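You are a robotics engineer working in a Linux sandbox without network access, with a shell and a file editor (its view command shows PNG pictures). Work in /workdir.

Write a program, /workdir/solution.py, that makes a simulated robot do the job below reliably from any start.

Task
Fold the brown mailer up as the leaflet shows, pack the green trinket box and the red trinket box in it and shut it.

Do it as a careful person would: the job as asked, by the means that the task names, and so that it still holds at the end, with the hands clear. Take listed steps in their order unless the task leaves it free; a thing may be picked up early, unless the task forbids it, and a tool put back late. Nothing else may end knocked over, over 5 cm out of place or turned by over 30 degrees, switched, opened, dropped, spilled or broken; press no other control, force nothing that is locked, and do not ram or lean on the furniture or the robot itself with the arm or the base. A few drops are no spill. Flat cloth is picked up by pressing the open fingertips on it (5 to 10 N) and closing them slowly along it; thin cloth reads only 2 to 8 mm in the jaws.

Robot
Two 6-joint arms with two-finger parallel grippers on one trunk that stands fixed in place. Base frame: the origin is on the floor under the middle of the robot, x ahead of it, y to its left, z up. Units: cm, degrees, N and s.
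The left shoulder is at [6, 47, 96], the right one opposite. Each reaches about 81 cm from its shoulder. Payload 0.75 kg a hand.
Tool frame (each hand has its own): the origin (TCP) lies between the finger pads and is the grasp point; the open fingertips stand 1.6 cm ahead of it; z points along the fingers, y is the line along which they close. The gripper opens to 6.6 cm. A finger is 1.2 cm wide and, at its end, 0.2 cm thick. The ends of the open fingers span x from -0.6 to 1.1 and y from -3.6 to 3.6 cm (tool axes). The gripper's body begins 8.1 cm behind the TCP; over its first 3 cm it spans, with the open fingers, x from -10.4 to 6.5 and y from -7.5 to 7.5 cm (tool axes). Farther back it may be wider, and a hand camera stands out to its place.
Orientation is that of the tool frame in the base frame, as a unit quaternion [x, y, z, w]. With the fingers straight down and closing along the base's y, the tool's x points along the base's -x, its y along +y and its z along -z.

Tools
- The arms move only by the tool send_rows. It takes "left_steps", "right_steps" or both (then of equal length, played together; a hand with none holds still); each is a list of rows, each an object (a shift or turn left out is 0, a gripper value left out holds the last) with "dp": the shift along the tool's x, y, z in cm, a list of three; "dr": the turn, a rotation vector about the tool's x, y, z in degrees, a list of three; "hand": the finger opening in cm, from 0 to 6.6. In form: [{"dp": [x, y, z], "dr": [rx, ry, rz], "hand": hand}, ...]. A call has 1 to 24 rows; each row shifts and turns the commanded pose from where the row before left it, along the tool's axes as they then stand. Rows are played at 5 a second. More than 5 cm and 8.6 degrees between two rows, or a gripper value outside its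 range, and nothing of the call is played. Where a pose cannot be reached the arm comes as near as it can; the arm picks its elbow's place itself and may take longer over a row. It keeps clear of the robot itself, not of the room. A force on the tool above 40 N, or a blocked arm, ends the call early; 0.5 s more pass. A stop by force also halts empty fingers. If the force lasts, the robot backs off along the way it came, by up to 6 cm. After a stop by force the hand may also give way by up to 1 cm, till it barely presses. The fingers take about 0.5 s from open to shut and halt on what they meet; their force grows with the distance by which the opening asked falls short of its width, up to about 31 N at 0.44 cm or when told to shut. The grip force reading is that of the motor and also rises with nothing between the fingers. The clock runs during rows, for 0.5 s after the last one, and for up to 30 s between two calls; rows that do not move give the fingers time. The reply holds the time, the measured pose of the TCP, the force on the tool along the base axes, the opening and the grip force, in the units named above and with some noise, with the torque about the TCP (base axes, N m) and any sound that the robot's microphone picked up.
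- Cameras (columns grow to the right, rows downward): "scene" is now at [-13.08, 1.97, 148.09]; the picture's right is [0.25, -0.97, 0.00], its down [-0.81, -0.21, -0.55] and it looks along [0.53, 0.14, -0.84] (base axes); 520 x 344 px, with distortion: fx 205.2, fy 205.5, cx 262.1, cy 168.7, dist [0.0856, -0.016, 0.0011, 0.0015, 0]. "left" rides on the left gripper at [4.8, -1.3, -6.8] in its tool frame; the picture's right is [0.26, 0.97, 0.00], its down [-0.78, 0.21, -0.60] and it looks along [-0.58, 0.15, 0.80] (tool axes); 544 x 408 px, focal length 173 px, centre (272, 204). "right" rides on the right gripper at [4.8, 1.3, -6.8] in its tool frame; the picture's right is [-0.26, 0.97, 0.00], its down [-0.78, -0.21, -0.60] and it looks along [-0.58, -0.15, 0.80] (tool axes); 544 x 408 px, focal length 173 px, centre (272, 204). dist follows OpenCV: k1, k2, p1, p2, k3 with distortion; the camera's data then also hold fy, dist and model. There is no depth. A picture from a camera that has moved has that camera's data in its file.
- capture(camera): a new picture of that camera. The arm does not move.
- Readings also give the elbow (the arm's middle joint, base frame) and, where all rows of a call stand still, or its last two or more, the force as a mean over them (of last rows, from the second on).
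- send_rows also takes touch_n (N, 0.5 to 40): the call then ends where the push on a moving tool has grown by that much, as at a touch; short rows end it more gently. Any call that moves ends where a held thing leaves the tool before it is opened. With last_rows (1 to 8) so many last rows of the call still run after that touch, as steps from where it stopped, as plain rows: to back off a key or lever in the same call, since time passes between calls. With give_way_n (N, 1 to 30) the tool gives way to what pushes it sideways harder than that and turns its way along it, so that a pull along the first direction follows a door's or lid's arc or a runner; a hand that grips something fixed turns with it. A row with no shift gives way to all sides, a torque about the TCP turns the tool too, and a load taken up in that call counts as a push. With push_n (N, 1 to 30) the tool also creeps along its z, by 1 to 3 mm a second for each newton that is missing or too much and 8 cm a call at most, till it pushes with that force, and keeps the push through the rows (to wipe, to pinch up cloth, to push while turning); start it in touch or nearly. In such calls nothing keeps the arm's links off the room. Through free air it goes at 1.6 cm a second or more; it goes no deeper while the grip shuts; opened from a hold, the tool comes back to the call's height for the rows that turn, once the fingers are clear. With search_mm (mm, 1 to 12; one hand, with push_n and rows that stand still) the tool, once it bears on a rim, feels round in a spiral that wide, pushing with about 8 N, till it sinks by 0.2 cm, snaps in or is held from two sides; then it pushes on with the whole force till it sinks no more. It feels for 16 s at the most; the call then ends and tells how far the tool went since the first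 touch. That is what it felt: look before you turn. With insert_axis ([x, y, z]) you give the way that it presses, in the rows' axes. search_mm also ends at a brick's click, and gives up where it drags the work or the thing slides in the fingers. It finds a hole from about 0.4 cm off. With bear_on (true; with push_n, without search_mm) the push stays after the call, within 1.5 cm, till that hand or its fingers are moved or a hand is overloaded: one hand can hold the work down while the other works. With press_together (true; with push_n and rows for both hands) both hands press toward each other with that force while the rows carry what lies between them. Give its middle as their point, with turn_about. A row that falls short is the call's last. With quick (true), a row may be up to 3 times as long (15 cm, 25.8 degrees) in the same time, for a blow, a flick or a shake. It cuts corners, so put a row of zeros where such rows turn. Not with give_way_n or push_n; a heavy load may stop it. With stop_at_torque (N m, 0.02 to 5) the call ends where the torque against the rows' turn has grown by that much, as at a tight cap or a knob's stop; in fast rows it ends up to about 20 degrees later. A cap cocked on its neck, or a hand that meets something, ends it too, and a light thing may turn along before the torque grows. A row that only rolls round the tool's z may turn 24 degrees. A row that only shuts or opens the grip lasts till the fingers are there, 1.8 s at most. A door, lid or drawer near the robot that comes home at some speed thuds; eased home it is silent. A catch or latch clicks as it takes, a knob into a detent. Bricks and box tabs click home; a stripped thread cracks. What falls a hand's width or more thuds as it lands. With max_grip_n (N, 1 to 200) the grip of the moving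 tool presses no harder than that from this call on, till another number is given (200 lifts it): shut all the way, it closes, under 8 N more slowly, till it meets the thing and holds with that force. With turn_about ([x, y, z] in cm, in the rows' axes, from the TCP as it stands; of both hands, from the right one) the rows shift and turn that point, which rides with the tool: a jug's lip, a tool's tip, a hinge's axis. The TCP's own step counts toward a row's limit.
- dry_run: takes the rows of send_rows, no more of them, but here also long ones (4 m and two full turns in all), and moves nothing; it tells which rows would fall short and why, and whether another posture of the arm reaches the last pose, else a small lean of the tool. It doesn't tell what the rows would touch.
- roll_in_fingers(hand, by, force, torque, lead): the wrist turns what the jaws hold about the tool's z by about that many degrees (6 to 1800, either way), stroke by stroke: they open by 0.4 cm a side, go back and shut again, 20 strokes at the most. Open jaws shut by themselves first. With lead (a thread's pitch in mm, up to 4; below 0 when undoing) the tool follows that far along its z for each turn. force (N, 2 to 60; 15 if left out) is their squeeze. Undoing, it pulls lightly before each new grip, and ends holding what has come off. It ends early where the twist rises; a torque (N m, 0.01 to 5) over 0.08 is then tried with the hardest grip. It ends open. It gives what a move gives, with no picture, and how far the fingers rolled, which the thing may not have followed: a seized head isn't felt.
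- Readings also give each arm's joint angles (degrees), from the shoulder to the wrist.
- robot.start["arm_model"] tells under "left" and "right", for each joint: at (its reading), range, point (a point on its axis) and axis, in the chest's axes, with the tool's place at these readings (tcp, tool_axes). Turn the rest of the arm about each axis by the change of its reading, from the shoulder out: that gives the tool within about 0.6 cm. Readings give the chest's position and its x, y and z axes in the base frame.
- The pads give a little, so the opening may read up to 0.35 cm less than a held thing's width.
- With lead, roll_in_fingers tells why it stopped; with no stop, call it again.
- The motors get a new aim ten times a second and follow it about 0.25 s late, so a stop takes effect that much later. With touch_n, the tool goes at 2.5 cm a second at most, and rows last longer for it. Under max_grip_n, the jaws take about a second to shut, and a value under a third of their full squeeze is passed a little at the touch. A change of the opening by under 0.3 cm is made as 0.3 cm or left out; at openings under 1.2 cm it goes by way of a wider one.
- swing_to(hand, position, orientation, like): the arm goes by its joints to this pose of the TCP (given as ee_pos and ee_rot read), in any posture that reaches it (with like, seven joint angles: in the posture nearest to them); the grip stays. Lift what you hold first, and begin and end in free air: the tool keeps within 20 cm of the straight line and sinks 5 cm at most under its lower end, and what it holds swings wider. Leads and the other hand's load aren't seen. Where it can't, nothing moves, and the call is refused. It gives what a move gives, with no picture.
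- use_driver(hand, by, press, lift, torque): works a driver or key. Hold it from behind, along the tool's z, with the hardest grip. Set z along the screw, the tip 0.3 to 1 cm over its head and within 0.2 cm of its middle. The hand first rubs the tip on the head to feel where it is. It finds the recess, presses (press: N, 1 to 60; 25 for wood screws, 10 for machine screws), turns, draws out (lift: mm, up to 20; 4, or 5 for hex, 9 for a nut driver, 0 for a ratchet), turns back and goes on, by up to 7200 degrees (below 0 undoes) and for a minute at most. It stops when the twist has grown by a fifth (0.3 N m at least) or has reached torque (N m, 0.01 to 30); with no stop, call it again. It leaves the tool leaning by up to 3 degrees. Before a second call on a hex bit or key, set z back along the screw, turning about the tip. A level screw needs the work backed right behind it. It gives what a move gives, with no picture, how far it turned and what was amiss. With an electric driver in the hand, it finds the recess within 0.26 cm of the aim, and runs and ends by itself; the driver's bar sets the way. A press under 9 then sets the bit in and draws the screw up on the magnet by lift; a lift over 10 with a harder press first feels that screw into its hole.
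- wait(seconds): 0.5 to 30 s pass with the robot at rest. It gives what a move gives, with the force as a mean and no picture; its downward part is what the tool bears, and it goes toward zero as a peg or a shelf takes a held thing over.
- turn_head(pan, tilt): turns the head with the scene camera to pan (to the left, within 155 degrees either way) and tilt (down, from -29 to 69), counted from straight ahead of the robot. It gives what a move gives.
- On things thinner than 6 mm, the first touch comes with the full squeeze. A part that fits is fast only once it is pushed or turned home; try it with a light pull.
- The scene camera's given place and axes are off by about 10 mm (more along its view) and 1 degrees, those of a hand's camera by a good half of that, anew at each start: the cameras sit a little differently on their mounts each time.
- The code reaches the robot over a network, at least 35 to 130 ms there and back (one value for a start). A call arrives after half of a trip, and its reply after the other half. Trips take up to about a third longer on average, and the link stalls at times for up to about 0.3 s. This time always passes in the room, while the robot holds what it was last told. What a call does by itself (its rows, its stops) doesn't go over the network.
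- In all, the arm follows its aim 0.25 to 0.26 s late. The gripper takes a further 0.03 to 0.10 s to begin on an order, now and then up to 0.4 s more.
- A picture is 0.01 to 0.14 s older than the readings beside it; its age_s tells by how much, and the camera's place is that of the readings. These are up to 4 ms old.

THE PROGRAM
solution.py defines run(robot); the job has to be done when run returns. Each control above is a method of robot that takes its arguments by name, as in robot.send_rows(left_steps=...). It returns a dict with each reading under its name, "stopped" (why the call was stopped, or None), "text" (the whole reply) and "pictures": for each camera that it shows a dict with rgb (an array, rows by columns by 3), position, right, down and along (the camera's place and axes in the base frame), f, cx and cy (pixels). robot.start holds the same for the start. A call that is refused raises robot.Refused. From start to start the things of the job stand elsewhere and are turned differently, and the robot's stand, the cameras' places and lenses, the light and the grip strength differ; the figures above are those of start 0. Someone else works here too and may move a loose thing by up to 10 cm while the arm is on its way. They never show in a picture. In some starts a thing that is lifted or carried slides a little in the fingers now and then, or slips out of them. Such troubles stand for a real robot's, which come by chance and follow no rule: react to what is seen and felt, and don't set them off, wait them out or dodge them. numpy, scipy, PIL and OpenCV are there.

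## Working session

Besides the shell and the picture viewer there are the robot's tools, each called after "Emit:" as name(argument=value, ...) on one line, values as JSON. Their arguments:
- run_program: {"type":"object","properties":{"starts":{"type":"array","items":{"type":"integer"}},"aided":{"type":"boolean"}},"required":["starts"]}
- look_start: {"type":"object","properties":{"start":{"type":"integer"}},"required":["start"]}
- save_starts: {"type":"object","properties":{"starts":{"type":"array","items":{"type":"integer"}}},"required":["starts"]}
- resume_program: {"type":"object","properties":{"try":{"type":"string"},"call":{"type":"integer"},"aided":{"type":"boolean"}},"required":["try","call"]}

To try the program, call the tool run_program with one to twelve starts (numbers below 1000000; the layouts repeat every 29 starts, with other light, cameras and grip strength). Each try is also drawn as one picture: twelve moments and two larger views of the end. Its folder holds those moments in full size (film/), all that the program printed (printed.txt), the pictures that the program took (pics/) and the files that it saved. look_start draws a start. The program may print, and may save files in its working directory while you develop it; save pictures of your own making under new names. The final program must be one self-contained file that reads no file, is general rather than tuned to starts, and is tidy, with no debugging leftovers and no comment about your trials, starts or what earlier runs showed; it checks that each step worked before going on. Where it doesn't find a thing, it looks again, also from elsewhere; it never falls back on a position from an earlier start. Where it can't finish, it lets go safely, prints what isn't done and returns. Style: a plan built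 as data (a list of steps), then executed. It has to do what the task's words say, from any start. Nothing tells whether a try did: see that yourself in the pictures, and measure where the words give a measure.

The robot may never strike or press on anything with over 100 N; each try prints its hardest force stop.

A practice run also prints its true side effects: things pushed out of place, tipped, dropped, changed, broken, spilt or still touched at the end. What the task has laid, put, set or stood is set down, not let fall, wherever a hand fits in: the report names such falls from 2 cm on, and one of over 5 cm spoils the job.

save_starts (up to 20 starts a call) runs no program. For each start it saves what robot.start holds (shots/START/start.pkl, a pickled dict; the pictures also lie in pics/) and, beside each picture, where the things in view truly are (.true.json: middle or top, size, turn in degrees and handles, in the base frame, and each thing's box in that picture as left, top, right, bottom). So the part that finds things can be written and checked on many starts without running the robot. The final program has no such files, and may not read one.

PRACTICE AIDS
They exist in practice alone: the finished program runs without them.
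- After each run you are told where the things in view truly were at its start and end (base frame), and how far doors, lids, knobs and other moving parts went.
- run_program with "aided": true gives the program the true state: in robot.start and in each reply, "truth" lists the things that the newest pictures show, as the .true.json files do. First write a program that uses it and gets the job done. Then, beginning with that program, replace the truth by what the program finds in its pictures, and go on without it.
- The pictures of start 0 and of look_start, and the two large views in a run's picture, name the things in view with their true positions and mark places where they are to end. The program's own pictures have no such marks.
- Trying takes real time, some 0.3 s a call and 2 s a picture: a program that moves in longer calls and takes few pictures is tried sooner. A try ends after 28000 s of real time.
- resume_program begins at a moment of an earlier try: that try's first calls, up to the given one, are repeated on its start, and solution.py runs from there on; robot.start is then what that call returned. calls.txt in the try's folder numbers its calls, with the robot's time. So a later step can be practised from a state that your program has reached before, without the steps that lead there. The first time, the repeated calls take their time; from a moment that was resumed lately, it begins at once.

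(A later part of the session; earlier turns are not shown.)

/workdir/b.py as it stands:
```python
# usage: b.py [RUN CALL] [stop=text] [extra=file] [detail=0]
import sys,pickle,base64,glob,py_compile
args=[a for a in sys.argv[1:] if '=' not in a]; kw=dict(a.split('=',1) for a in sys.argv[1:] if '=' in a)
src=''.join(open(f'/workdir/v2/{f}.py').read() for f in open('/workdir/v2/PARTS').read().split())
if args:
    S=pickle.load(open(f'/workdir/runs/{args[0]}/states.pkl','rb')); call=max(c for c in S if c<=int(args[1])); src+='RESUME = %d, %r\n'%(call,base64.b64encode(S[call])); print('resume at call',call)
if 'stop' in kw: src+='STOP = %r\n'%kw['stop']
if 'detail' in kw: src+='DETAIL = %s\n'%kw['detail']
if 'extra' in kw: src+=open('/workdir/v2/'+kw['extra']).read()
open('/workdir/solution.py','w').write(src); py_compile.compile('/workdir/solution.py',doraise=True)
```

```bash
cd /workdir && cat v2/steps.py v2/main.py v2/rec.py v2/lib.py v2/util.py
```

```text
Step = collections.namedtuple('Step', 'what stage plan action subject result done')
def side_steps(side, word, stage):
    flap = side + 'o', side + 't', side + 'i'; shape = lambda *angles, **more: dict(zip(flap, angles), **more)
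    return [Step('lift the %s side flap off the table' % word, stage, plan_lift, lift, (flap[2], 82), shape(5, 20, 4), lambda w: not lying(w.m, flap[2]) or rolled_in(w.m, side)),
            Step('raise the %s outer wall' % word, stage, plan_lift, lift, (flap[2], 82), shape(35, 30, 5), lambda w: w.m[flap[0]] > 27),
            Step('roll the %s inner wall over the ears' % word, stage, plan_roll, roll_side, (side,), shape(90, 86, 94, F=89, B=88), lambda w: rolled_in(w.m, side)),
            Step('press the %s wall home' % word, stage, plan_seat, seat, (side,), shape(90, 90, 90), lambda w: side in w.seated)]
def ear_step(ear, words, **more):
    return Step('fold the %s ear in' % words, 'walls', plan_ear, fold_ear, (ear,), {ear: 90, **more}, lambda w: w.m[ear] > 80 or w.m[ear[0] + 'o'] > 60)
def wing_step(wing, word):
    return Step('fold the %s lid wing' % word, 'box', plan_wing, fold_wing, (wing,), {wing: 89}, lambda w: w.m[wing] > 80)
PLAN = [Step('lift the front wall off the table', 'blank', plan_lift, lift, ('F', 160), dict(F=13), lambda w: not lying(w.m, 'F')),
        Step('raise the front wall', 'blank', plan_lift, lift, ('F', 160), dict(F=80, lfe=-25, rfe=-25), lambda w: w.m['F'] > 62),
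        Step('lift a back ear as a handle', 'blank', plan_lift, lift, ('lbe', 172), dict(lbe=13), lambda w: not lying(w.m, 'lbe') or w.m['B'] > 15),
        Step('crease that ear', 'blank', plan_lift, lift, ('lbe', 172), dict(lbe=88), lambda w: w.m['lbe'] > 72 or w.m['B'] > 15),
        Step('raise the back wall', 'blank', plan_back, raise_back, (), dict(B=45), lambda w: w.m['B'] > 36 or w.m['rbe'] > 45),
        ear_step('rbe', 'right back', B=35), ear_step('rfe', 'right front', F=85), ear_step('lfe', 'left front', F=85),
        *side_steps('r', 'right', 'walls'), *side_steps('l', 'left', 'box'),
        *[Step('pack the %s trinket box' % which, 'box', None, pack, (), {}, lambda w, n=n: len(w.packed) >= n) for n, which in ((1, 'nearer'), (2, 'other'))],
        wing_step('lw', 'left'), wing_step('rw', 'right'),
        Step('fold the tuck flap', 'box', plan_tuck, fold_tuck, (), dict(L=20, T=32), lambda w: w.m['T'] > 22),
        Step('shut the lid', 'box', plan_lid, shut_lid, (), dict(L=91, T=88), lambda w: w.m['L'] > 84)]

def recover(rig, w):
    """Let go of the mailer and draw the hands back from it."""
    for a in rig.arms:
        if w.room(Posture(a, a.q, a.opening)) < 1.0:
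            with contextlib.suppress(Trouble): release(rig, a, min(6.6, a.opening + 2.2) if a.opening > 0.1 else 0, 6)
def attempt(rig, w, step, ahead, settled):
    """One go at a step, or at sliding the mailer to where the steps ahead can be done. Returns whether the step itself was tried."""
    if not settled:
        path = better_place(rig, w, ahead)
        if path:
            slide(rig, w, path); return False
    stroke = step.plan(rig, w, *step.subject) if step.plan else None
    if stroke: describe(w, stroke)
    step.action(rig, w, stroke, *step.subject); w.m = w.m.copy(**step.result)
    return True
def execute(rig, w, plan):
    while True:
        todo = [step for step in plan if not step.done(w)]
        if not todo: return
        step = todo[0]; checkpoint(rig, w); log('##', step.what, BASE[0] + len(LOG) - 1); before = w.m; settled = w.stage == step.stage; w.tries[step.what] += settled or 0.4
        if w.tries[step.what] > 5: raise Trouble('could not ' + step.what)
        try:
            if attempt(rig, w, step, [later for later in todo if later.stage == step.stage], settled): w.stage = step.stage
        except NoRoom as trouble:
            log('  NOROOM', trouble); w.stage = None; recover(rig, w)
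        except Trouble as trouble:
            log('  TROUBLE', trouble); recover(rig, w)
        look(rig, w, {name: (before[name], angle) for name, angle in step.result.items()})
        if stop_here(step, w): return
def run(robot):
    rig, w = Rig(robot), World(Mailer([40, 10, TABLE_Z + THICK / 2], np.eye(3)))
    try:
        if not restore(rig, w): survey(rig, w); look(rig, w, {})
        execute(rig, w, PLAN)
    except Trouble as trouble: log('GIVE UP', trouble)
    except Exception: log(traceback.format_exc())
    finally: save_log()
    for a in rig.arms: stand_by(rig, w, a)

import pickle, time, traceback, base64, sys
np.set_printoptions(precision=2, suppress=True, linewidth=200)
LOG = []; OUT = []; HEARD = []; WORLD = []; BASE = [0]; LOOKS = []; TRUTH = {}; SEEN = {}; T0 = time.time(); STATES = {}
RESUME = None; STOP = None; DETAIL = True
def log(*a):
    if not OUT: OUT.append(open('out.txt', 'w', buffering=1))
    print(*a, file=OUT[0])
def record(rig, rep):
    HEARD.extend(l for l in rep.get('text', '').split('\n') if any(x in l.lower() for x in ('sound', 'hear', 'click', 'thud')))
    TRUTH.update({t['name']: t for t in rep.get('truth', [])} if rep.get('pictures') else {})
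    LOG.append(({k: v for k, v in rep.items() if k not in ('text', 'pictures')}, {a.h: (a.q.copy(), getattr(a, 'goal', None)) for a in rig.arms}))
def save_log():
    log('END calls %d real %.0f s cpu %.0f s' % (len(LOG), time.time() - T0, time.process_time())); pickle.dump(LOG, open('log.pkl', 'wb')); pickle.dump(LOOKS, open('looks.pkl', 'wb')); pickle.dump(STATES, open('states.pkl', 'wb'))
SHORT = {'front wall': 'F', 'back wall': 'B', 'lid': 'L', 'tuck flap': 'T'}
for _s in ('left', 'right'):
    for _n, _a in [('front ear', 'fe'), ('back ear', 'be'), ('outer wall', 'o'), ('wall top', 't'), ('inner wall', 'i'), ('lid wing', 'w')]:
        SHORT[_s + ' ' + _n] = _s[0] + _a
def angles(full=False):
    T = {t['name'].replace('brown mailer', '').strip() or 'floor': t for t in TRUTH.values()}
    new = {SHORT[n]: t['now'] for n, t in sorted(T.items()) if n in SHORT and abs(t['now'] - (0 if full else SEEN.get(SHORT[n], 0))) > (2.4 if full else 1.4)}; SEEN.update(new)
    s = ' '.join('%s=%.0f' % x for x in new.items())
    if 'floor' in T:
        f = T['floor']; x = np.r_[f['centre'][:2], f['yaw'] / 8, f['tilt'] / 8]
        if full or abs(x - SEEN.get('floor', 0)).max() > 0.12: SEEN['floor'] = x; s += ' |%s %.0f' % (fmt(f['centre'][:2]), f['yaw']) + (' t%d' % f['tilt'] if f['tilt'] else '')
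    return s
def fmt(v, k=1): return ' '.join('%.*f' % (k, round(x, k) + 0.0) for x in v)
def trace(rig, a, tag='', shoot=False):
    if shoot and DETAIL and TRUTH: rig.picture('scene')
    m = WORLD[0].m; p, R = a.pose(); g, G = a.pose(a.goal); o = m.pos * [1, 1, 0] + TABLE_Z * UP
    log('    %s %s%d [%s] e[%s] F[%s] o%.1f g%.0f' % (tag, a.h[0], BASE[0] + len(LOG) - 1, fmt((p - o) @ m.R), fmt((p - g) @ m.R * 10, 0), fmt(a.force @ m.R, 0), a.opening, a.squeeze), angles(), *HEARD); HEARD.clear()
def plain(m): return m.pos.copy(), m.R.copy(), m.ang.copy()
def state_of(rig, w):
    return pickle.dumps(([{k: getattr(a, k) for k in ('zero', 'base', 'tip', 'cam_p', 'cam_R', 'sag', 'side', 'load', 'goal', 'planted', 'cmd')} for a in rig.arms], rig.head, dict(w.__dict__, m=plain(w.m)), [plain(x) for x in LAST]))
def checkpoint(rig, w): STATES[BASE[0] + len(LOG) - 1] = state_of(rig, w)
def restore(rig, w):
    WORLD[:] = [w]
    if not RESUME: return False
    BASE[0] = RESUME[0]; arms, rig.head, d, last = pickle.loads(base64.b64decode(RESUME[1])); w.__dict__.update(d); w.m = Mailer(*d['m']); LAST[:] = [Mailer(*x) for x in last]; w.tries.clear()
    for a, x in zip(rig.arms, arms): a.__dict__.update(x)
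    return True
def stop_here(step, w): return STOP and STOP in step.what and step.done(w)
def pack_view(v):
    return dict(png=cv2.imencode('.png', v.rgb)[1], f=v.f, c=v.c, dist=v.dist, eye=v.eye.copy(), axes=v.axes.copy(), info=v.info, hidden=cv2.imencode('.png', v.hidden)[1], h=v.arm and v.arm.h)
def unpack_view(d):
    v = View(dict(rgb=cv2.imdecode(d['png'], 1), f=d['f'][0], fy=d['f'][1], cx=d['c'][0] + 0.5, cy=d['c'][1] + 0.5, dist=d['dist']), d['eye'], d['axes']); v.info = d['info']; v.hidden = cv2.imdecode(d['hidden'], 0); v.arm = d['h']; v.classify()
    return v
LAST = []
def truth_prior(w):
    t = true_mailer(TRUTH.values(), LAST[0] if LAST else None); m = (LAST[1] if LAST else w.m).copy(); m.ang = t.ang.copy()
    if LAST: m.pos = m.pos + m.R @ LAST[0].R.T @ (t.pos - LAST[0].pos); m.R = t.R @ LAST[0].R.T @ m.R
    return t, m
def track(rig, w, views, doubt, kind):
    t, prior = truth_prior(w); entry = dict(kind=kind, call=BASE[0] + len(LOG) - 1, views=[pack_view(v) for v in views], m=plain(w.m), doubt=doubt, truth=dict(TRUTH), things=dict(w.things)); LOOKS.append(entry)
    if kind == 'still':
        entry['best'] = plain(prior)
        if np.linalg.norm(prior.pos - w.m.pos) > 0.8: raise Moved('the mailer has moved')
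        return
    m = fit(prior, views, {'*': 1.5})[0]; d = m.ang - prior.ang; m.ang = (m.ang + prior.ang) / 2; m.R = Rz(m.yaw); w.m = m; entry['best'] = plain(m)
    if kind == 'look': LAST[:] = t, m.copy(); rig.head = views[-1].eye, views[-1].axes
    log('  =>' if kind == 'look' else '    glance', angles(kind == 'look'), '| fit', fmt(np.r_[(m.pos - prior.pos)[:2], rv(m.R @ prior.R.T)[2]]), [int(v.support) for v in views], *['%s%+.0f' % (n, x) for n, x in zip(NAMES, d) if abs(x) > 3])
def spot_trinket(rig, w, name, views):
    t = TRUTH[name + ' trinket box']; A = LAST[1].R @ LAST[0].R.T; c = LAST[1].pos + A @ (np.array(t['centre']) - LAST[0].pos); c[2] = t['centre'][2]
    LOOKS.append(dict(kind='trinket', name=name, call=BASE[0] + len(LOG) - 1, views=[pack_view(v) for v in views], m=plain(w.m), truth=dict(TRUTH), things=dict(w.things), best=(c, t['yaw'] + yaw_of(A))))
    score, top, yaw = find_trinket(views[0], name, c + TRINKET[2] * UP, 3); err = top - c - TRINKET[2] * UP; dy = (yaw - t['yaw'] - yaw_of(A) + 90) % 180 - 90
    log('    trinket', name, '%.2f err [%s] %.0f' % (score, fmt(err), dy), 'in mailer', fmt((c - w.m.pos) @ w.m.R), '%.0f' % ((t['yaw'] + yaw_of(A) - w.m.yaw + 90) % 180 - 90), 'tilt', t.get('tilt'))
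    w.things[name] = (top - TRINKET[2] * UP, Rz(yaw), TRINKET) if np.linalg.norm(err) < 1.2 and abs(dy) < 8 else (c, A @ Rz(t['yaw']), TRINKET)
def overlay(v, m, k=2):
    im = cv2.resize(v.rgb, None, fx=k, fy=k, interpolation=cv2.INTER_CUBIC)
    ix, u, n, behind = outline(v, m.frames())
    for p, bh in zip(u, behind): cv2.circle(im, tuple(np.round((p + .5) * k - .5).astype(int).tolist()), 1, (0, 0, 255) if bh else (255, 0, 0), -1)
    return im
def true_mailer(truth, m=None):
    T = {t['name'].replace('brown mailer', '').strip() or 'floor': t for t in truth}
    m = Mailer([0, 0, 0], np.eye(3)) if m is None else m.copy()
    if 'floor' in T: m.pos = np.r_[T['floor']['centre'][:2], TABLE_Z + THICK / 2]; m.R = Rz(T['floor']['yaw'])
    for n, t in T.items():
        if n in SHORT: m[SHORT[n]] = t['now']
    if 'floor' in T and T['floor']['tilt'] == 0:
        fl = [(np.array(t['centre'][:2]), n) for n, t in T.items() if n in SHORT and not np.any(abs(m.ang[LINEAGE[IDX[SHORT[n]]]]) > 1)]
        if len(fl) > 3:
            CEN = dict(F=(0, -8.3), B=(0, 8.3), L=(0, 16.44), T=(0, 24.2), rfe=(10.46, -8.17), rbe=(10.46, 8.17), ro=(11, 0), rt=(13.98, 0), ri=(16.9, 0), rw=(9.13, 16.55))
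            CEN.update({'l' + k[1:]: (-x, y) for k, (x, y) in list(CEN.items()) if k[0] == 'r'})
            A = np.array([complex(*CEN[SHORT[n]]) for p, n in fl] + [0]); B = np.array([complex(*p) for p, n in fl] + [complex(*m.pos[:2])])
            r = ((B - B.mean()) * np.conj(A - A.mean())).sum(); r /= abs(r); c = B.mean() - r * A.mean()
            m.pos[:2] = c.real, c.imag; m.R = Rz(np.degrees(np.angle(r)))
    return m
def describe(w, s):
    m = w.m; k = s.marks[1]; h = s.hold
    log('  plan', s.arm.h, 'cost %.1f gap %.2f z[%s] x[%s]' % (s.cost, s.gap, fmt(k.R[:, 2] @ m.R), fmt(k.R[:, 0] @ m.R)), 'hold [%s] z[%s]' % (fmt((h.marks[-1].p - m.pos) @ m.R), fmt(h.marks[-1].R[:, 2] @ m.R)) if h else '')
def why(w, options, other=None, top=3):
    out = []; fails = {}
    for cost, a, make, counted in options:
        marks = make(); qs = joints_for(a, marks)
        if not qs:
            for i, k in enumerate(marks):
                q = a.solve(k.p, k.R); bad = 'far' if q is None else ','.join('q%d' % j for j in range(6) if not LIMITS[j, 0] <= q[j] <= LIMITS[j, 1])
                if bad: fails[a.h[0] + str(i) + bad] = fails.get(a.h[0] + str(i) + bad, 0) + 1; break
            continue
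        P = [Posture(a, q, k.opening) for k, q in zip(marks, qs)]
        G = [(g, i, n) for i, (k, p) in enumerate(zip(marks, P)) for n, g in zip(['table', 'card'] + list(w.things), w.gaps(p, cloud_of(k.m), k.touch))] + [(p.apart(other), i, 'other') for i, (k, p) in enumerate(zip(marks, P)) if other and not k.alone]
        g, i, n = min(G)
        if n == 'card':
            k = marks[i]; X, own = cloud_of(k.m); f, b = hand_gaps((X - k.p) @ k.R, k.opening); f = np.where([NAMES[j] in k.touch for j in own], 9, f - 0.4); b = b - 0.7
            n = ('finger-' + NAMES[own[f.argmin()]]) if f.min() < b.min() else 'body-' + NAMES[own[b.argmin()]]
        out.append((-min(g, 0.3) * 10 + cost - counted + max(map(strain, qs)), '%s c%.1f s%.1f gap %.2f mark %d %s z[%s] x[%s] last z[%s]' % (a.h, cost - counted, max(map(strain, qs)), g, i, n, fmt(marks[1].R[:, 2] @ w.m.R), fmt(marks[1].R[:, 0] @ w.m.R), fmt(marks[-1].R[:, 2] @ w.m.R))))
    log('  ', len(out), 'reachable;', str(fails)[:100])
    for _, s in sorted(out)[:top]: log('   ', s)
import sys,time; sys.path.insert(0,'/workdir/v2')
from util import *
for f in open('/workdir/v2/PARTS').read().split():
    try: src=open(f'/workdir/v2/{f}.py').read()
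    except FileNotFoundError: continue
    exec(compile(src,f'/workdir/v2/{f}.py','exec'))
OUT.append(sys.stdout)
import pickle,json,numpy as np,cv2
from PIL import Image
def load(s): return pickle.load(open(f'/workdir/shots/{s}/start.pkl','rb'))
def truth(s):
    T={}
    for c in ['scene','left','right']:
        for t in json.load(open(f'/workdir/shots/{s}/pics/000_{c}.true.json'))['things']: T[t['name']]=t
    return T
def proj(p,X):
    X=np.asarray(X,float)-p['position']; x=X@p['right'];y=X@p['down'];z=X@p['along']
    z=np.where(z>1e-3,z,1e-3);x=x/z;y=y/z
    if 'dist' in p:
        k1,k2,p1,p2,k3=p['dist']; r=x*x+y*y; f=1+k1*r+k2*r*r+k3*r**3
        f=np.where(r>4,100,f)
        x,y=x*f+2*p1*x*y+p2*(r+2*x*x),y*f+p1*(r+2*y*y)+2*p2*x*y
    return np.stack([p['cx']+p['f']*x,p['cy']+p.get('fy',p['f'])*y],-1)
def top(p,z,x0,x1,y0,y1,s):
    X,Y=np.meshgrid(np.arange(x1,x0,-1/s),np.arange(y1,y0,-1/s),indexing='ij')
    uv=proj(p,np.stack([X,Y,0*X+z],-1)).astype(np.float32)
    return cv2.remap(p['rgb'],uv[...,0],uv[...,1],cv2.INTER_LINEAR)
import glob
def rundir(n): return glob.glob(f'/workdir/runs/{n[0]:03d}_start{n[1]}' if isinstance(n,tuple) else f'/workdir/runs/{int(n):03d}_*')[0]
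def tile(ims,cols,scale=1,out='/workdir/view/a.png'):
    h=max(i.shape[0] for i in ims); w=max(i.shape[1] for i in ims)
    rows=(len(ims)+cols-1)//cols; W=np.zeros((rows*h,cols*w,3),np.uint8)
    for k,i in enumerate(ims): W[k//cols*h:k//cols*h+i.shape[0],k%cols*w:k%cols*w+i.shape[1]]=i[...,:3]
    if scale!=1: W=cv2.resize(W,None,fx=scale,fy=scale,interpolation=cv2.INTER_CUBIC if scale>1 else cv2.INTER_AREA)
    Image.fromarray(W).save(out)
def rpic(f):
    p={k:(np.array(v) if isinstance(v,list) else v) for k,v in json.load(open(f[:-4]+'.json')).items()}; p['rgb']=np.array(Image.open(f).convert('RGB')); p['name']=f.split('/')[-1][:-4]; return p
def pics(n): return [rpic(f) for f in sorted(glob.glob(rundir(n)+'/pics/*.png'))]
def gam(im,g=0.6): return (255*(im/255.)**g).astype(np.uint8)

def shots(n,tag=None):
    out=[];last=None
    for t,rep,cmd in pickle.load(open(rundir(n)+'/log.pkl','rb')):
        if 'left_ee_pos' in rep: last=rep
        for c,p in rep.get('pictures',{}).items():
            if tag is None or t==tag: out.append(dict(p,cam=c,rep=last,tag=t,truth=rep.get('truth')))
    return out
```

```bash
cd /workdir && python3 b.py stop="raise the back wall" && (pkill top; nohup top -b -d 20 -n 100 -w 150 > /tmp/top.txt 2>&1 &)
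```

```text
(no output)
```

Emit:
run_program(starts=[0,4,9], aided=true)

```text
start 0: the program ran to its end; ended at 571 s after 349 calls; force stops 0; side effects: none; picture: runs/049_start0/film.png
truly, at the start (base frame, cm): brown mailer middle [32.0, 15.4, 74.1], turned -67.0 degrees; green trinket box middle [59.3, -14.6, 75.7], turned 26.0 degrees; brown mailer inside top [32.4, 15.5, 74.3], turned -67.0 degrees; red trinket box middle [66.0, -11.3, 75.7], turned 26.0 degrees; brown mailer back wall middle [39.7, 18.6, 74.1], turned to -0.0 degrees (shut 90.0, open 0.0); brown mailer left back ear middle [35.4, 28.2, 74.1], turned to 0.0 degrees (shut 90.0, open 0.0); brown mailer left outer wall middle [27.7, 25.5, 74.1], turned to -0.0 degrees (shut 90.0, open 0.0); brown mailer lid middle [47.2, 21.8, 74.1], turned to -0.0 degrees (shut 90.0, open 0.0); brown mailer left wall top middle [26.5, 28.2, 74.1], turned to 0.0 degrees (shut 90.0, open 0.0); brown mailer left lid wing middle [43.7, 30.3, 74.1], turned to 0.0 degrees (shut 90.0, open 0.0); brown mailer right back ear middle [43.7, 8.9, 74.1], turned to 0.0 degrees (shut 90.0, open 0.0); brown mailer front wall middle [24.4, 12.1, 74.1], turned to 0.0 degrees (shut 90.0, open 0.0); brown mailer left inner wall middle [25.4, 30.9, 74.1], turned to 0.0 degrees (shut 90.0, open 0.0); brown mailer right outer wall middle [36.4, 5.3, 74.1], turned to -0.0 degrees (shut 90.0, open 0.0); brown mailer right lid wing middle [50.9, 13.5, 74.1], turned to 0.0 degrees (shut 90.0, open 0.0); brown mailer right wall top middle [37.5, 2.5, 74.1], turned to 0.0 degrees (shut 90.0, open 0.0)
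truly, at the end (base frame, cm): brown mailer middle [39.6, 10.8, 74.1], turned -71.0 degrees; green trinket box middle [59.3, -14.6, 75.7], turned 26.0 degrees; brown mailer inside top [40.0, 11.0, 74.3], turned -71.0 degrees; red trinket box middle [66.0, -11.3, 75.7], turned 26.0 degrees; brown mailer left inner wall middle [34.1, 26.8, 74.2], turned to -0.0 degrees (shut 90.0, open 0.0); brown mailer left wall top middle [35.0, 24.0, 74.2], turned to 0.5 degrees (shut 90.0, open 0.0); brown mailer left outer wall middle [36.0, 21.2, 74.2], turned to 0.1 degrees (shut 90.0, open 0.0); brown mailer left back ear middle [43.9, 23.4, 74.2], turned to 0.1 degrees (shut 90.0, open 0.0); brown mailer left front ear middle [28.5, 18.0, 74.2], turned to 0.1 degrees (shut 90.0, open 0.0); mailer leaflet middle [64.5, 39.0, 87.3], turned -40.0 degrees; brown mailer left lid wing middle [52.3, 24.9, 74.2], turned to 0.0 degrees (shut 90.0, open 0.0)
truly, parts that move: brown mailer back wall turns from 90 (shut) to 0 (open) degrees: -0 at the start, -0 to 0.1 on the way, 0 at the end; brown mailer left back ear turns from 90 (shut) to 0 (open) degrees: 0 at the start, 0 to 0.1 on the way, 0.1 at the end; brown mailer left outer wall turns from 90 (shut) to 0 (open) degrees: -0 at the start, -0.1 to 0.1 on the way, 0.1 at the end; brown mailer lid turns from 90 (shut) to 0 (open) degrees: -0 at the start, -0 to -0 on the way, -0 at the end; brown mailer left wall top turns from 90 (shut) to 0 (open) degrees: 0 at the start, 0 to 0.6 on the way, 0.5 at the end; brown mailer left lid wing turns from 90 (shut) to 0 (open) degrees: 0 at the start, 0 to 0 on the way, 0 at the end; brown mailer right back ear turns from 90 (shut) to 0 (open) degrees: 0 at the start, 0 to 0.1 on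 the way, 0 at the end; brown mailer front wall turns from 90 (shut) to 0 (open) degrees: 0 at the start, 0 to 4 on the way, 0.3 at the end

start 4: the program ran to its end; ended at 368 s after 251 calls; force stops 0; side effects: none; picture: runs/049_start4/film.png
truly, at the start (base frame, cm): brown mailer middle [36.8, 13.6, 74.1], turned -76.0 degrees; green trinket box middle [57.3, -11.4, 75.7], turned 76.0 degrees; brown mailer inside top [37.2, 13.7, 74.3], turned -76.0 degrees; red trinket box middle [59.2, -4.3, 75.7], turned 76.0 degrees; brown mailer front wall middle [28.8, 11.6, 74.1], turned to 0.0 degrees (shut 90.0, open 0.0); brown mailer left front ear middle [26.4, 21.8, 74.1], turned to -0.0 degrees (shut 90.0, open 0.0); brown mailer left outer wall middle [34.2, 24.3, 74.1], turned to -0.0 degrees (shut 90.0, open 0.0); brown mailer left wall top middle [33.5, 27.2, 74.1], turned to 0.0 degrees (shut 90.0, open 0.0); brown mailer left inner wall middle [32.8, 30.0, 74.1], turned to 0.0 degrees (shut 90.0, open 0.0); brown mailer back wall middle [44.9, 15.6, 74.1], turned to -0.0 degrees (shut 90.0, open 0.0); brown mailer left back ear middle [42.3, 25.7, 74.1], turned to 0.0 degrees (shut 90.0, open 0.0); brown mailer right front ear middle [31.4, 1.5, 74.1], turned to -0.0 degrees (shut 90.0, open 0.0); brown mailer right outer wall middle [39.5, 2.9, 74.1], turned to -0.0 degrees (shut 90.0, open 0.0); brown mailer right wall top middle [40.2, 0.0, 74.1], turned to 0.0 degrees (shut 90.0, open 0.0); brown mailer right back ear middle [47.3, 5.4, 74.1], turned to 0.0 degrees (shut 90.0, open 0.0); brown mailer lid middle [52.8, 17.5, 74.1], turned to -0.0 degrees (shut 90.0, open 0.0)
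truly, at the end (base frame, cm): brown mailer middle [39.8, 10.6, 74.2], turned -71.0 degrees; green trinket box middle [57.3, -11.4, 75.7], turned 76.0 degrees; brown mailer inside top [40.2, 10.7, 74.3], turned -71.0 degrees; red trinket box middle [59.2, -4.3, 75.7], turned 76.0 degrees; mailer leaflet middle [57.2, 45.8, 87.3], turned -26.0 degrees; brown mailer left inner wall middle [34.3, 26.6, 74.2], turned to -0.0 degrees (shut 90.0, open 0.0); brown mailer left wall top middle [35.2, 23.8, 74.2], turned to -0.0 degrees (shut 90.0, open 0.0); brown mailer left outer wall middle [36.2, 21.0, 74.2], turned to 0.0 degrees (shut 90.0, open 0.0); brown mailer left back ear middle [44.1, 23.1, 74.2], turned to 0.1 degrees (shut 90.0, open 0.0); brown mailer left front ear middle [28.7, 17.8, 74.2], turned to 0.1 degrees (shut 90.0, open 0.0); brown mailer left lid wing middle [52.5, 24.6, 74.2], turned to 0.1 degrees (shut 90.0, open 0.0)
truly, parts that move: brown mailer front wall turns from 90 (shut) to 0 (open) degrees: 0 at the start, 0 to 10.3 on the way, 0 at the end; brown mailer left front ear turns from 90 (shut) to 0 (open) degrees: -0 at the start, -0 to 0.1 on the way, 0.1 at the end; brown mailer left outer wall turns from 90 (shut) to 0 (open) degrees: -0 at the start, -0 to -0 on the way, 0 at the end; brown mailer left wall top turns from 90 (shut) to 0 (open) degrees: 0 at the start, 0 to 0 on the way, -0 at the end; brown mailer left inner wall turns from 90 (shut) to 0 (open) degrees: 0 at the start, 0 to 0 on the way, -0 at the end; brown mailer back wall turns from 90 (shut) to 0 (open) degrees: -0 at the start, -0 to 0.1 on the way, -0 at the end; brown mailer left back ear turns from 90 (shut) to 0 (open) degrees: 0 at the start, 0 to 0.1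 on the way, 0.1 at the end; brown mailer right front ear turns from 90 (shut) to 0 (open) degrees: -0 at the start, -0.1 to -0 on the way, 0 at the end

start 9: the program ran to its end; ended at 566 s after 429 calls; force stops 1, the hardest at 40 N; side effects: none; picture: runs/049_start9/film.png
truly, at the start (base frame, cm): brown mailer middle [33.7, 6.5, 74.1], turned -43.0 degrees; green trinket box middle [60.3, -10.7, 75.7], turned 89.0 degrees; brown mailer inside top [34.0, 6.8, 74.3], turned -43.0 degrees; red trinket box middle [60.4, -3.3, 75.7], turned 89.0 degrees; brown mailer right front ear middle [35.7, -6.7, 74.1], turned to -0.0 degrees (shut 90.0, open 0.0); brown mailer right inner wall middle [46.0, -5.2, 74.1], turned to 0.0 degrees (shut 90.0, open 0.0); brown mailer right wall top middle [43.8, -3.2, 74.1], turned to 0.0 degrees (shut 90.0, open 0.0); brown mailer right outer wall middle [41.7, -1.1, 74.1], turned to -0.0 degrees (shut 90.0, open 0.0); brown mailer front wall middle [28.0, 0.5, 74.1], turned to -0.0 degrees (shut 90.0, open 0.0); brown mailer left outer wall middle [25.7, 14.0, 74.1], turned to -0.0 degrees (shut 90.0, open 0.0); brown mailer left wall top middle [23.5, 16.1, 74.1], turned to 0.0 degrees (shut 90.0, open 0.0); brown mailer left front ear middle [20.5, 7.7, 74.1], turned to -0.0 degrees (shut 90.0, open 0.0); brown mailer left inner wall middle [21.4, 18.1, 74.1], turned to 0.0 degrees (shut 90.0, open 0.0); brown mailer left back ear middle [31.7, 19.6, 74.1], turned to 0.0 degrees (shut 90.0, open 0.0); brown mailer back wall middle [39.4, 12.5, 74.1], turned to -0.0 degrees (shut 90.0, open 0.0); goods board middle [60.4, -7.0, 74.3], turned 89.0 degrees
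truly, at the end (base frame, cm): brown mailer middle [43.3, 10.7, 74.1], turned -24.0 degrees; green trinket box middle [59.4, -13.2, 75.7], turned 102.0 degrees; brown mailer inside top [43.4, 11.1, 74.3], turned -24.0 degrees; red trinket box middle [58.4, -5.5, 75.7], turned 99.0 degrees; brown mailer left lid wing middle [40.3, 26.7, 81.8], turned to 0.8 degrees (shut 90.0, open 0.0); brown mailer tuck flap middle [50.8, 28.1, 87.1], turned to 0.2 degrees (shut 90.0, open 0.0); brown mailer lid middle [48.6, 23.0, 81.7], turned to -0.1 degrees (shut 90.0, open 0.0); brown mailer left back ear middle [38.2, 19.2, 77.7], turned to 89.4 degrees (shut 90.0, open 0.0); brown mailer left inner wall middle [27.8, 17.5, 74.3], turned to 0.3 degrees (shut 90.0, open 0.0); brown mailer left wall top middle [30.5, 16.3, 74.2], turned to 0.4 degrees (shut 90.0, open 0.0); brown mailer back wall middle [46.3, 17.6, 76.0], turned to 44.4 degrees (shut 90.0, open 0.0); brown mailer left outer wall middle [33.2, 15.1, 74.2], turned to 0.5 degrees (shut 90.0, open 0.0); brown mailer right lid wing middle [57.0, 19.4, 81.8], turned to 0.4 degrees (shut 90.0, open 0.0); brown mailer left front ear middle [31.1, 8.9, 76.5], turned to -7.7 degrees (shut 90.0, open 0.0)
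truly, parts that move: brown mailer right front ear turns from 90 (shut) to 0 (open) degrees: -0 at the start, -26.4 to 0.1 on the way, -9.8 at the end; brown mailer right inner wall turns from 90 (shut) to 0 (open) degrees: 0 at the start, 0 to 0.3 on the way, 0.3 at the end; brown mailer right wall top turns from 90 (shut) to 0 (open) degrees: 0 at the start, 0 to 0.3 on the way, 0.3 at the end; brown mailer right outer wall turns from 90 (shut) to 0 (open) degrees: -0 at the start, -0 to 0.2 on the way, 0.1 at the end; brown mailer front wall turns from 90 (shut) to 0 (open) degrees: -0 at the start, -0.1 to 146.6 on the way, 77.8 at the end; brown mailer left outer wall turns from 90 (shut) to 0 (open) degrees: -0 at the start, -0 to 1.5 on the way, 0.5 at the end; brown mailer left wall top turns from 90 (shut) to 0 (open) degrees: 0 at the start, 0 to 0.4 on the way, 0.4 at the end; brown mailer left front ear turns from 90 (shut) to 0 (open) degrees: -0 at the start, -26.4 to 0.4 on the way, -7.7 at the end
```

```bash
cd /workdir; cat runs/049_start4/out.txt; head -60 /tmp/top.txt | cut -c1-120 | tail -25
```

```text
blank 1.71 38.0 13.5 74.1 -76.0
red 1.40 60.2 -4.3 76.9 80
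green 1.05 58.3 -11.5 76.9 78
board 0.83 59.0 -7.9 74.6 72
mount left 0.83 -0.14 -0.58 0.44 -0.42 0.00 0.08
mount right 0.03 0.68 0.13 -0.04 -0.41 0.09 0.07
cal 1.5 0.8 1.2 1.0 1.7 1.8 0.7 0.4 0.9 0.7 0.7 1.0 [192, 157, 232, 123, 156, 190, 195, 156, 192, 166, 152, 224]
cal -1.9 0.0 0.6 | -1.0 -0.1 -0.1 2.8 2.6 2.4 | 1.7 0.4 0.2 -4.2 0.4 -0.7
good [np.int64(6), np.int64(6)]
head -1.4 -0.2 0.6 97
red 1.41 58.6 -4.4 76.9 80
green 1.06 56.9 -11.7 76.9 78
board 0.84 57.3 -8.1 74.6 76
  =>  |36.8 13.6 -76 | fit 0.0 0.0 -0.1 [234, 239, 84]
## lift the front wall off the table 49
  here 6.0
  place 39.0 9.5 -74.0 3.4
  plan right cost 0.0 gap 1.00 z[0.0 0.0 -1.0] x[-0.3 -1.0 0.0] hold [-0.9 19.7 0.2] z[0.0 0.0 -1.0]
    drag l68 [-3.9 18.6 0.4] e[-3 1 0] F[-7 -5 11] o0.0 g25 
    drag r69 [12.0 -7.6 0.3] e[-1 -1 0] F[-5 2 5] o0.0 g25  |37.7 12.6 -76
    drag l70 [-2.5 19.3 0.4] e[-3 2 0] F[-7 -5 7] o0.0 g26 
    drag r71 [13.6 -6.9 0.3] e[-1 0 0] F[-6 1 6] o0.0 g26  |38.6 11.4 -76
    drag l72 [-1.0 19.8 0.4] e[-1 2 0] F[-8 -4 7] o0.0 g26 
    drag r73 [15.2 -6.3 0.3] e[-1 -1 0] F[-6 1 6] o0.0 g26  |39.5 10.2 -76
  =>  |39.5 10.2 -76 | fit 0.0 0.0 0.0 [243, 245, 81]
## lift the front wall off the table 81
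  here 2.9
  plan right cost 2.0 gap 0.45 z[0.0 0.2 -1.0] x[-1.0 0.0 0.0] hold [-4.0 -1.0 0.4] z[0.1 -0.2 -1.0]
    hold l88 [-4.1 -1.0 0.4] e[0 0 0] F[2 0 20] o0.0 g26 
    glance  | fit 0.0 0.0 0.1 [147, 204, 72]
  plan right cost 1.5 gap 0.42 z[0.0 0.2 -1.0] x[1.0 0.0 0.0] 
    land r99 [2.6 -8.6 0.6] e[0 -1 3] F[9 -7 6] o6.0 g1 
    squeeze r102 [4.3 -5.5 1.5] e[22 32 6] F[0 -1 0] o0.0 g6 
  =>  |39.5 10.2 -76 | fit 0.0 0.0 0.1 [246, 242, 81]
## lift the front wall off the table 110
  plan right cost 2.0 gap 0.45 z[0.0 0.2 -1.0] x[-1.0 0.0 0.0] hold [-4.0 -1.0 0.4] z[0.1 -0.2 -1.0]
    hold l117 [-4.1 -1.1 0.4] e[0 0 0] F[2 1 21] o0.0 g24 
    glance  | fit 0.0 0.1 0.1 [145, 202, 73]
  plan right cost 1.8 gap 0.35 z[0.0 0.2 -1.0] x[1.0 0.0 0.0] 
    land r128 [2.5 -8.5 0.6] e[-1 0 4] F[6 -4 8] o6.0 g0 
    squeeze r131 [4.3 -5.5 1.5] e[20 32 6] F[0 -1 0] o1.3 g0 
  =>  |39.5 10.2 -76 | fit 0.0 0.0 0.0 [243, 237, 81]
## lift the front wall off the table 139
  plan right cost 2.0 gap 0.45 z[0.0 0.2 -1.0] x[-1.0 0.0 0.0] hold [-4.0 -1.0 0.4] z[0.1 -0.2 -1.0]
    hold l145 [-4.0 -1.0 0.4] e[0 0 0] F[2 0 21] o0.0 g26 
    glance  | fit 0.0 0.1 0.0 [142, 202, 72]
  plan right cost 1.5 gap 0.45 z[0.0 0.2 -1.0] x[1.0 0.0 0.0] 
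    land r156 [2.7 -8.2 0.6] e[1 3 4] F[3 -3 6] o6.0 g1 
    squeeze r159 [2.6 -9.0 0.4] e[0 -1 -1] F[-2 -8 -1] o3.8 g4 
    pry r161 [2.7 -8.9 0.8] e[1 1 -1] F[-8 -2 -4] o3.7 g4 F=4 |39.6 10.3 -75
    pry r163 [2.8 -8.8 1.3] e[2 1 -1] F[-2 -6 -4] o3.7 g3 F=10
    pry r165 [4.6 -5.4 3.1] e[20 34 11] F[-3 4 -3] o2.4 g0 F=0 |39.6 10.3 -74
    pry r167 [4.8 -5.5 3.5] e[22 30 7] F[-2 1 -3] o0.0 g26 
  =>  |39.6 10.3 -74 | fit 0.0 0.0 0.4 [241, 240, 81]
## lift the front wall off the table 175
  plan right cost 2.0 gap 0.45 z[0.0 0.2 -1.0] x[-1.0 0.0 0.0] hold [-4.0 -1.0 0.4] z[0.1 -0.2 -1.0]
    hold l184 [-4.2 -1.1 0.4] e[0 0 0] F[4 2 22] o0.0 g23 
    glance  | fit 0.0 0.1 0.1 [149, 204, 73]
  plan right cost 1.7 gap 0.36 z[0.0 0.2 -1.0] x[-1.0 0.0 0.0] 
    land r193 [2.6 -8.4 0.6] e[0 1 3] F[4 -4 10] o6.0 g1 
    squeeze r196 [2.3 -9.0 0.6] e[0 -2 1] F[1 -10 0] o3.7 g6 
    pry r198 [2.5 -8.9 0.7] e[-1 1 -2] F[-7 -4 -3] o3.7 g5 F=2 |39.7 10.4 -73
    pry r200 [2.6 -8.8 1.1] e[0 1 -3] F[-3 -6 -4] o3.6 g3 F=7
    pry r202 [5.1 -5.4 2.7] e[25 34 7] F[1 0 -1] o2.3 g0 F=0
    pry r204 [4.7 -5.6 3.2] e[21 28 4] F[0 0 -2] o0.0 g4 
  =>  |39.7 10.4 -73 | fit 0.0 0.1 0.8 [243, 242, 83]
## lift the front wall off the table 213
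  plan right cost 2.0 gap 0.45 z[0.0 0.2 -1.0] x[-1.0 0.0 0.0] hold [-4.0 -1.0 0.4] z[0.1 -0.2 -1.0]
    hold l219 [-4.2 -1.1 0.4] e[0 0 0] F[4 2 19] o0.0 g26 
    glance  | fit 0.1 0.0 -0.3 [145, 203, 79]
  plan right cost 1.6 gap 0.38 z[0.0 0.2 -1.0] x[1.0 0.0 0.0] 
    land r229 [2.6 -8.4 0.6] e[0 1 4] F[5 -3 3] o6.0 g0 
    squeeze r232 [2.5 -8.9 0.6] e[0 -1 0] F[3 -13 -2] o4.1 g4 
    pry r234 [2.6 -8.8 0.9] e[0 1 0] F[-8 -3 -4] o4.1 g5 F=5 |39.8 10.5 -72
    pry r236 [2.8 -8.6 1.5] e[2 2 0] F[-2 -7 -4] o4.1 g3 F=10 |39.9 10.5 -71
    pry r238 [5.0 -5.2 3.2] e[24 34 11] F[-3 3 -2] o2.9 g0 F=0
    pry r240 [4.8 -5.5 3.6] e[22 28 7] F[-3 4 -2] o0.7 g0 
  =>  |39.8 10.6 -71 | fit 0.0 0.0 0.2 [244, 242, 86]
## lift the front wall off the table 249
GIVE UP could not lift the front wall off the table
END calls 250 real 403 s cpu 39 s
    3 root      20   0       0      0      0 S   0.0   0.0   0:00.00 pool_work+
 7390 agent     20   0  500392 122460  54100 R  98.1   3.0   0:01.82 python3.13
 7394 agent     20   0  425568 120252  53008 R  93.2   2.9   0:01.27 python3.13
    1 root      10 -10   70424  17268   9976 S   0.0   0.4   0:47.78 process_a+
 3202 root      20   0       0      0      0 I   4.9   0.0   0:37.18 kdamond.0
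    1 root      10 -10   70316  17152   9976 S   0.0   0.4   0:47.83 process_a+
    2 root      20   0       0      0      0 S   0.0   0.0   0:00.00 kthreadd
    1 root      10 -10   70352  17220   9976 S   0.0   0.4   0:47.90 process_a+
    2 root      20   0       0      0      0 S   0.0   0.0   0:00.00 kthreadd
    3 root      20   0       0      0      0 S   0.0   0.0   0:00.00 pool_work+
  439 root      20   0   41936  25776   5564 S   4.9   0.6   1:34.77 python3.13
    1 root      10 -10   70392  17268   9976 S   0.0   0.4   0:47.97 process_a+
    2 root      20   0       0      0      0 S   0.0   0.0   0:00.00 kthreadd
    1 root      10 -10   70420  17320   9976 S   4.9   0.4   0:48.04 process_a+
 7399 agent     20   0   19016  15352   8788 S   4.9   0.4   0:00.27 python3.13
    2 root      20   0       0      0      0 S   0.0   0.0   0:00.00 kthreadd
 7402 agent     20   0  600716 223452  54576 S  76.6   5.5   0:05.46 python3.13
 7390 agent     20   0  601572 224072  54436 S   9.6   5.5   0:05.63 python3.13
    1 root      10 -10   69784  16692   9976 S   0.0   0.4   0:48.10 process_a+
 7394 agent     20   0  603088 225924  54748 R  98.6   5.5   0:06.98 python3.13
    1 root      10 -10   69768  16680   9976 S   0.0   0.4   0:48.16 process_a+
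    2 root      20   0       0      0      0 S   0.0   0.0   0:00.00 kthreadd
 7390 agent     20   0  557828 181228  55832 R 100.3   4.4   0:12.47 python3.13
 7402 agent     20   0  588184 212260  56016 R 100.3   5.2   0:12.12 python3.13
    1 root      10 -10   69768  16680   9976 S   0.0   0.4   0:48.21 process_a+
```

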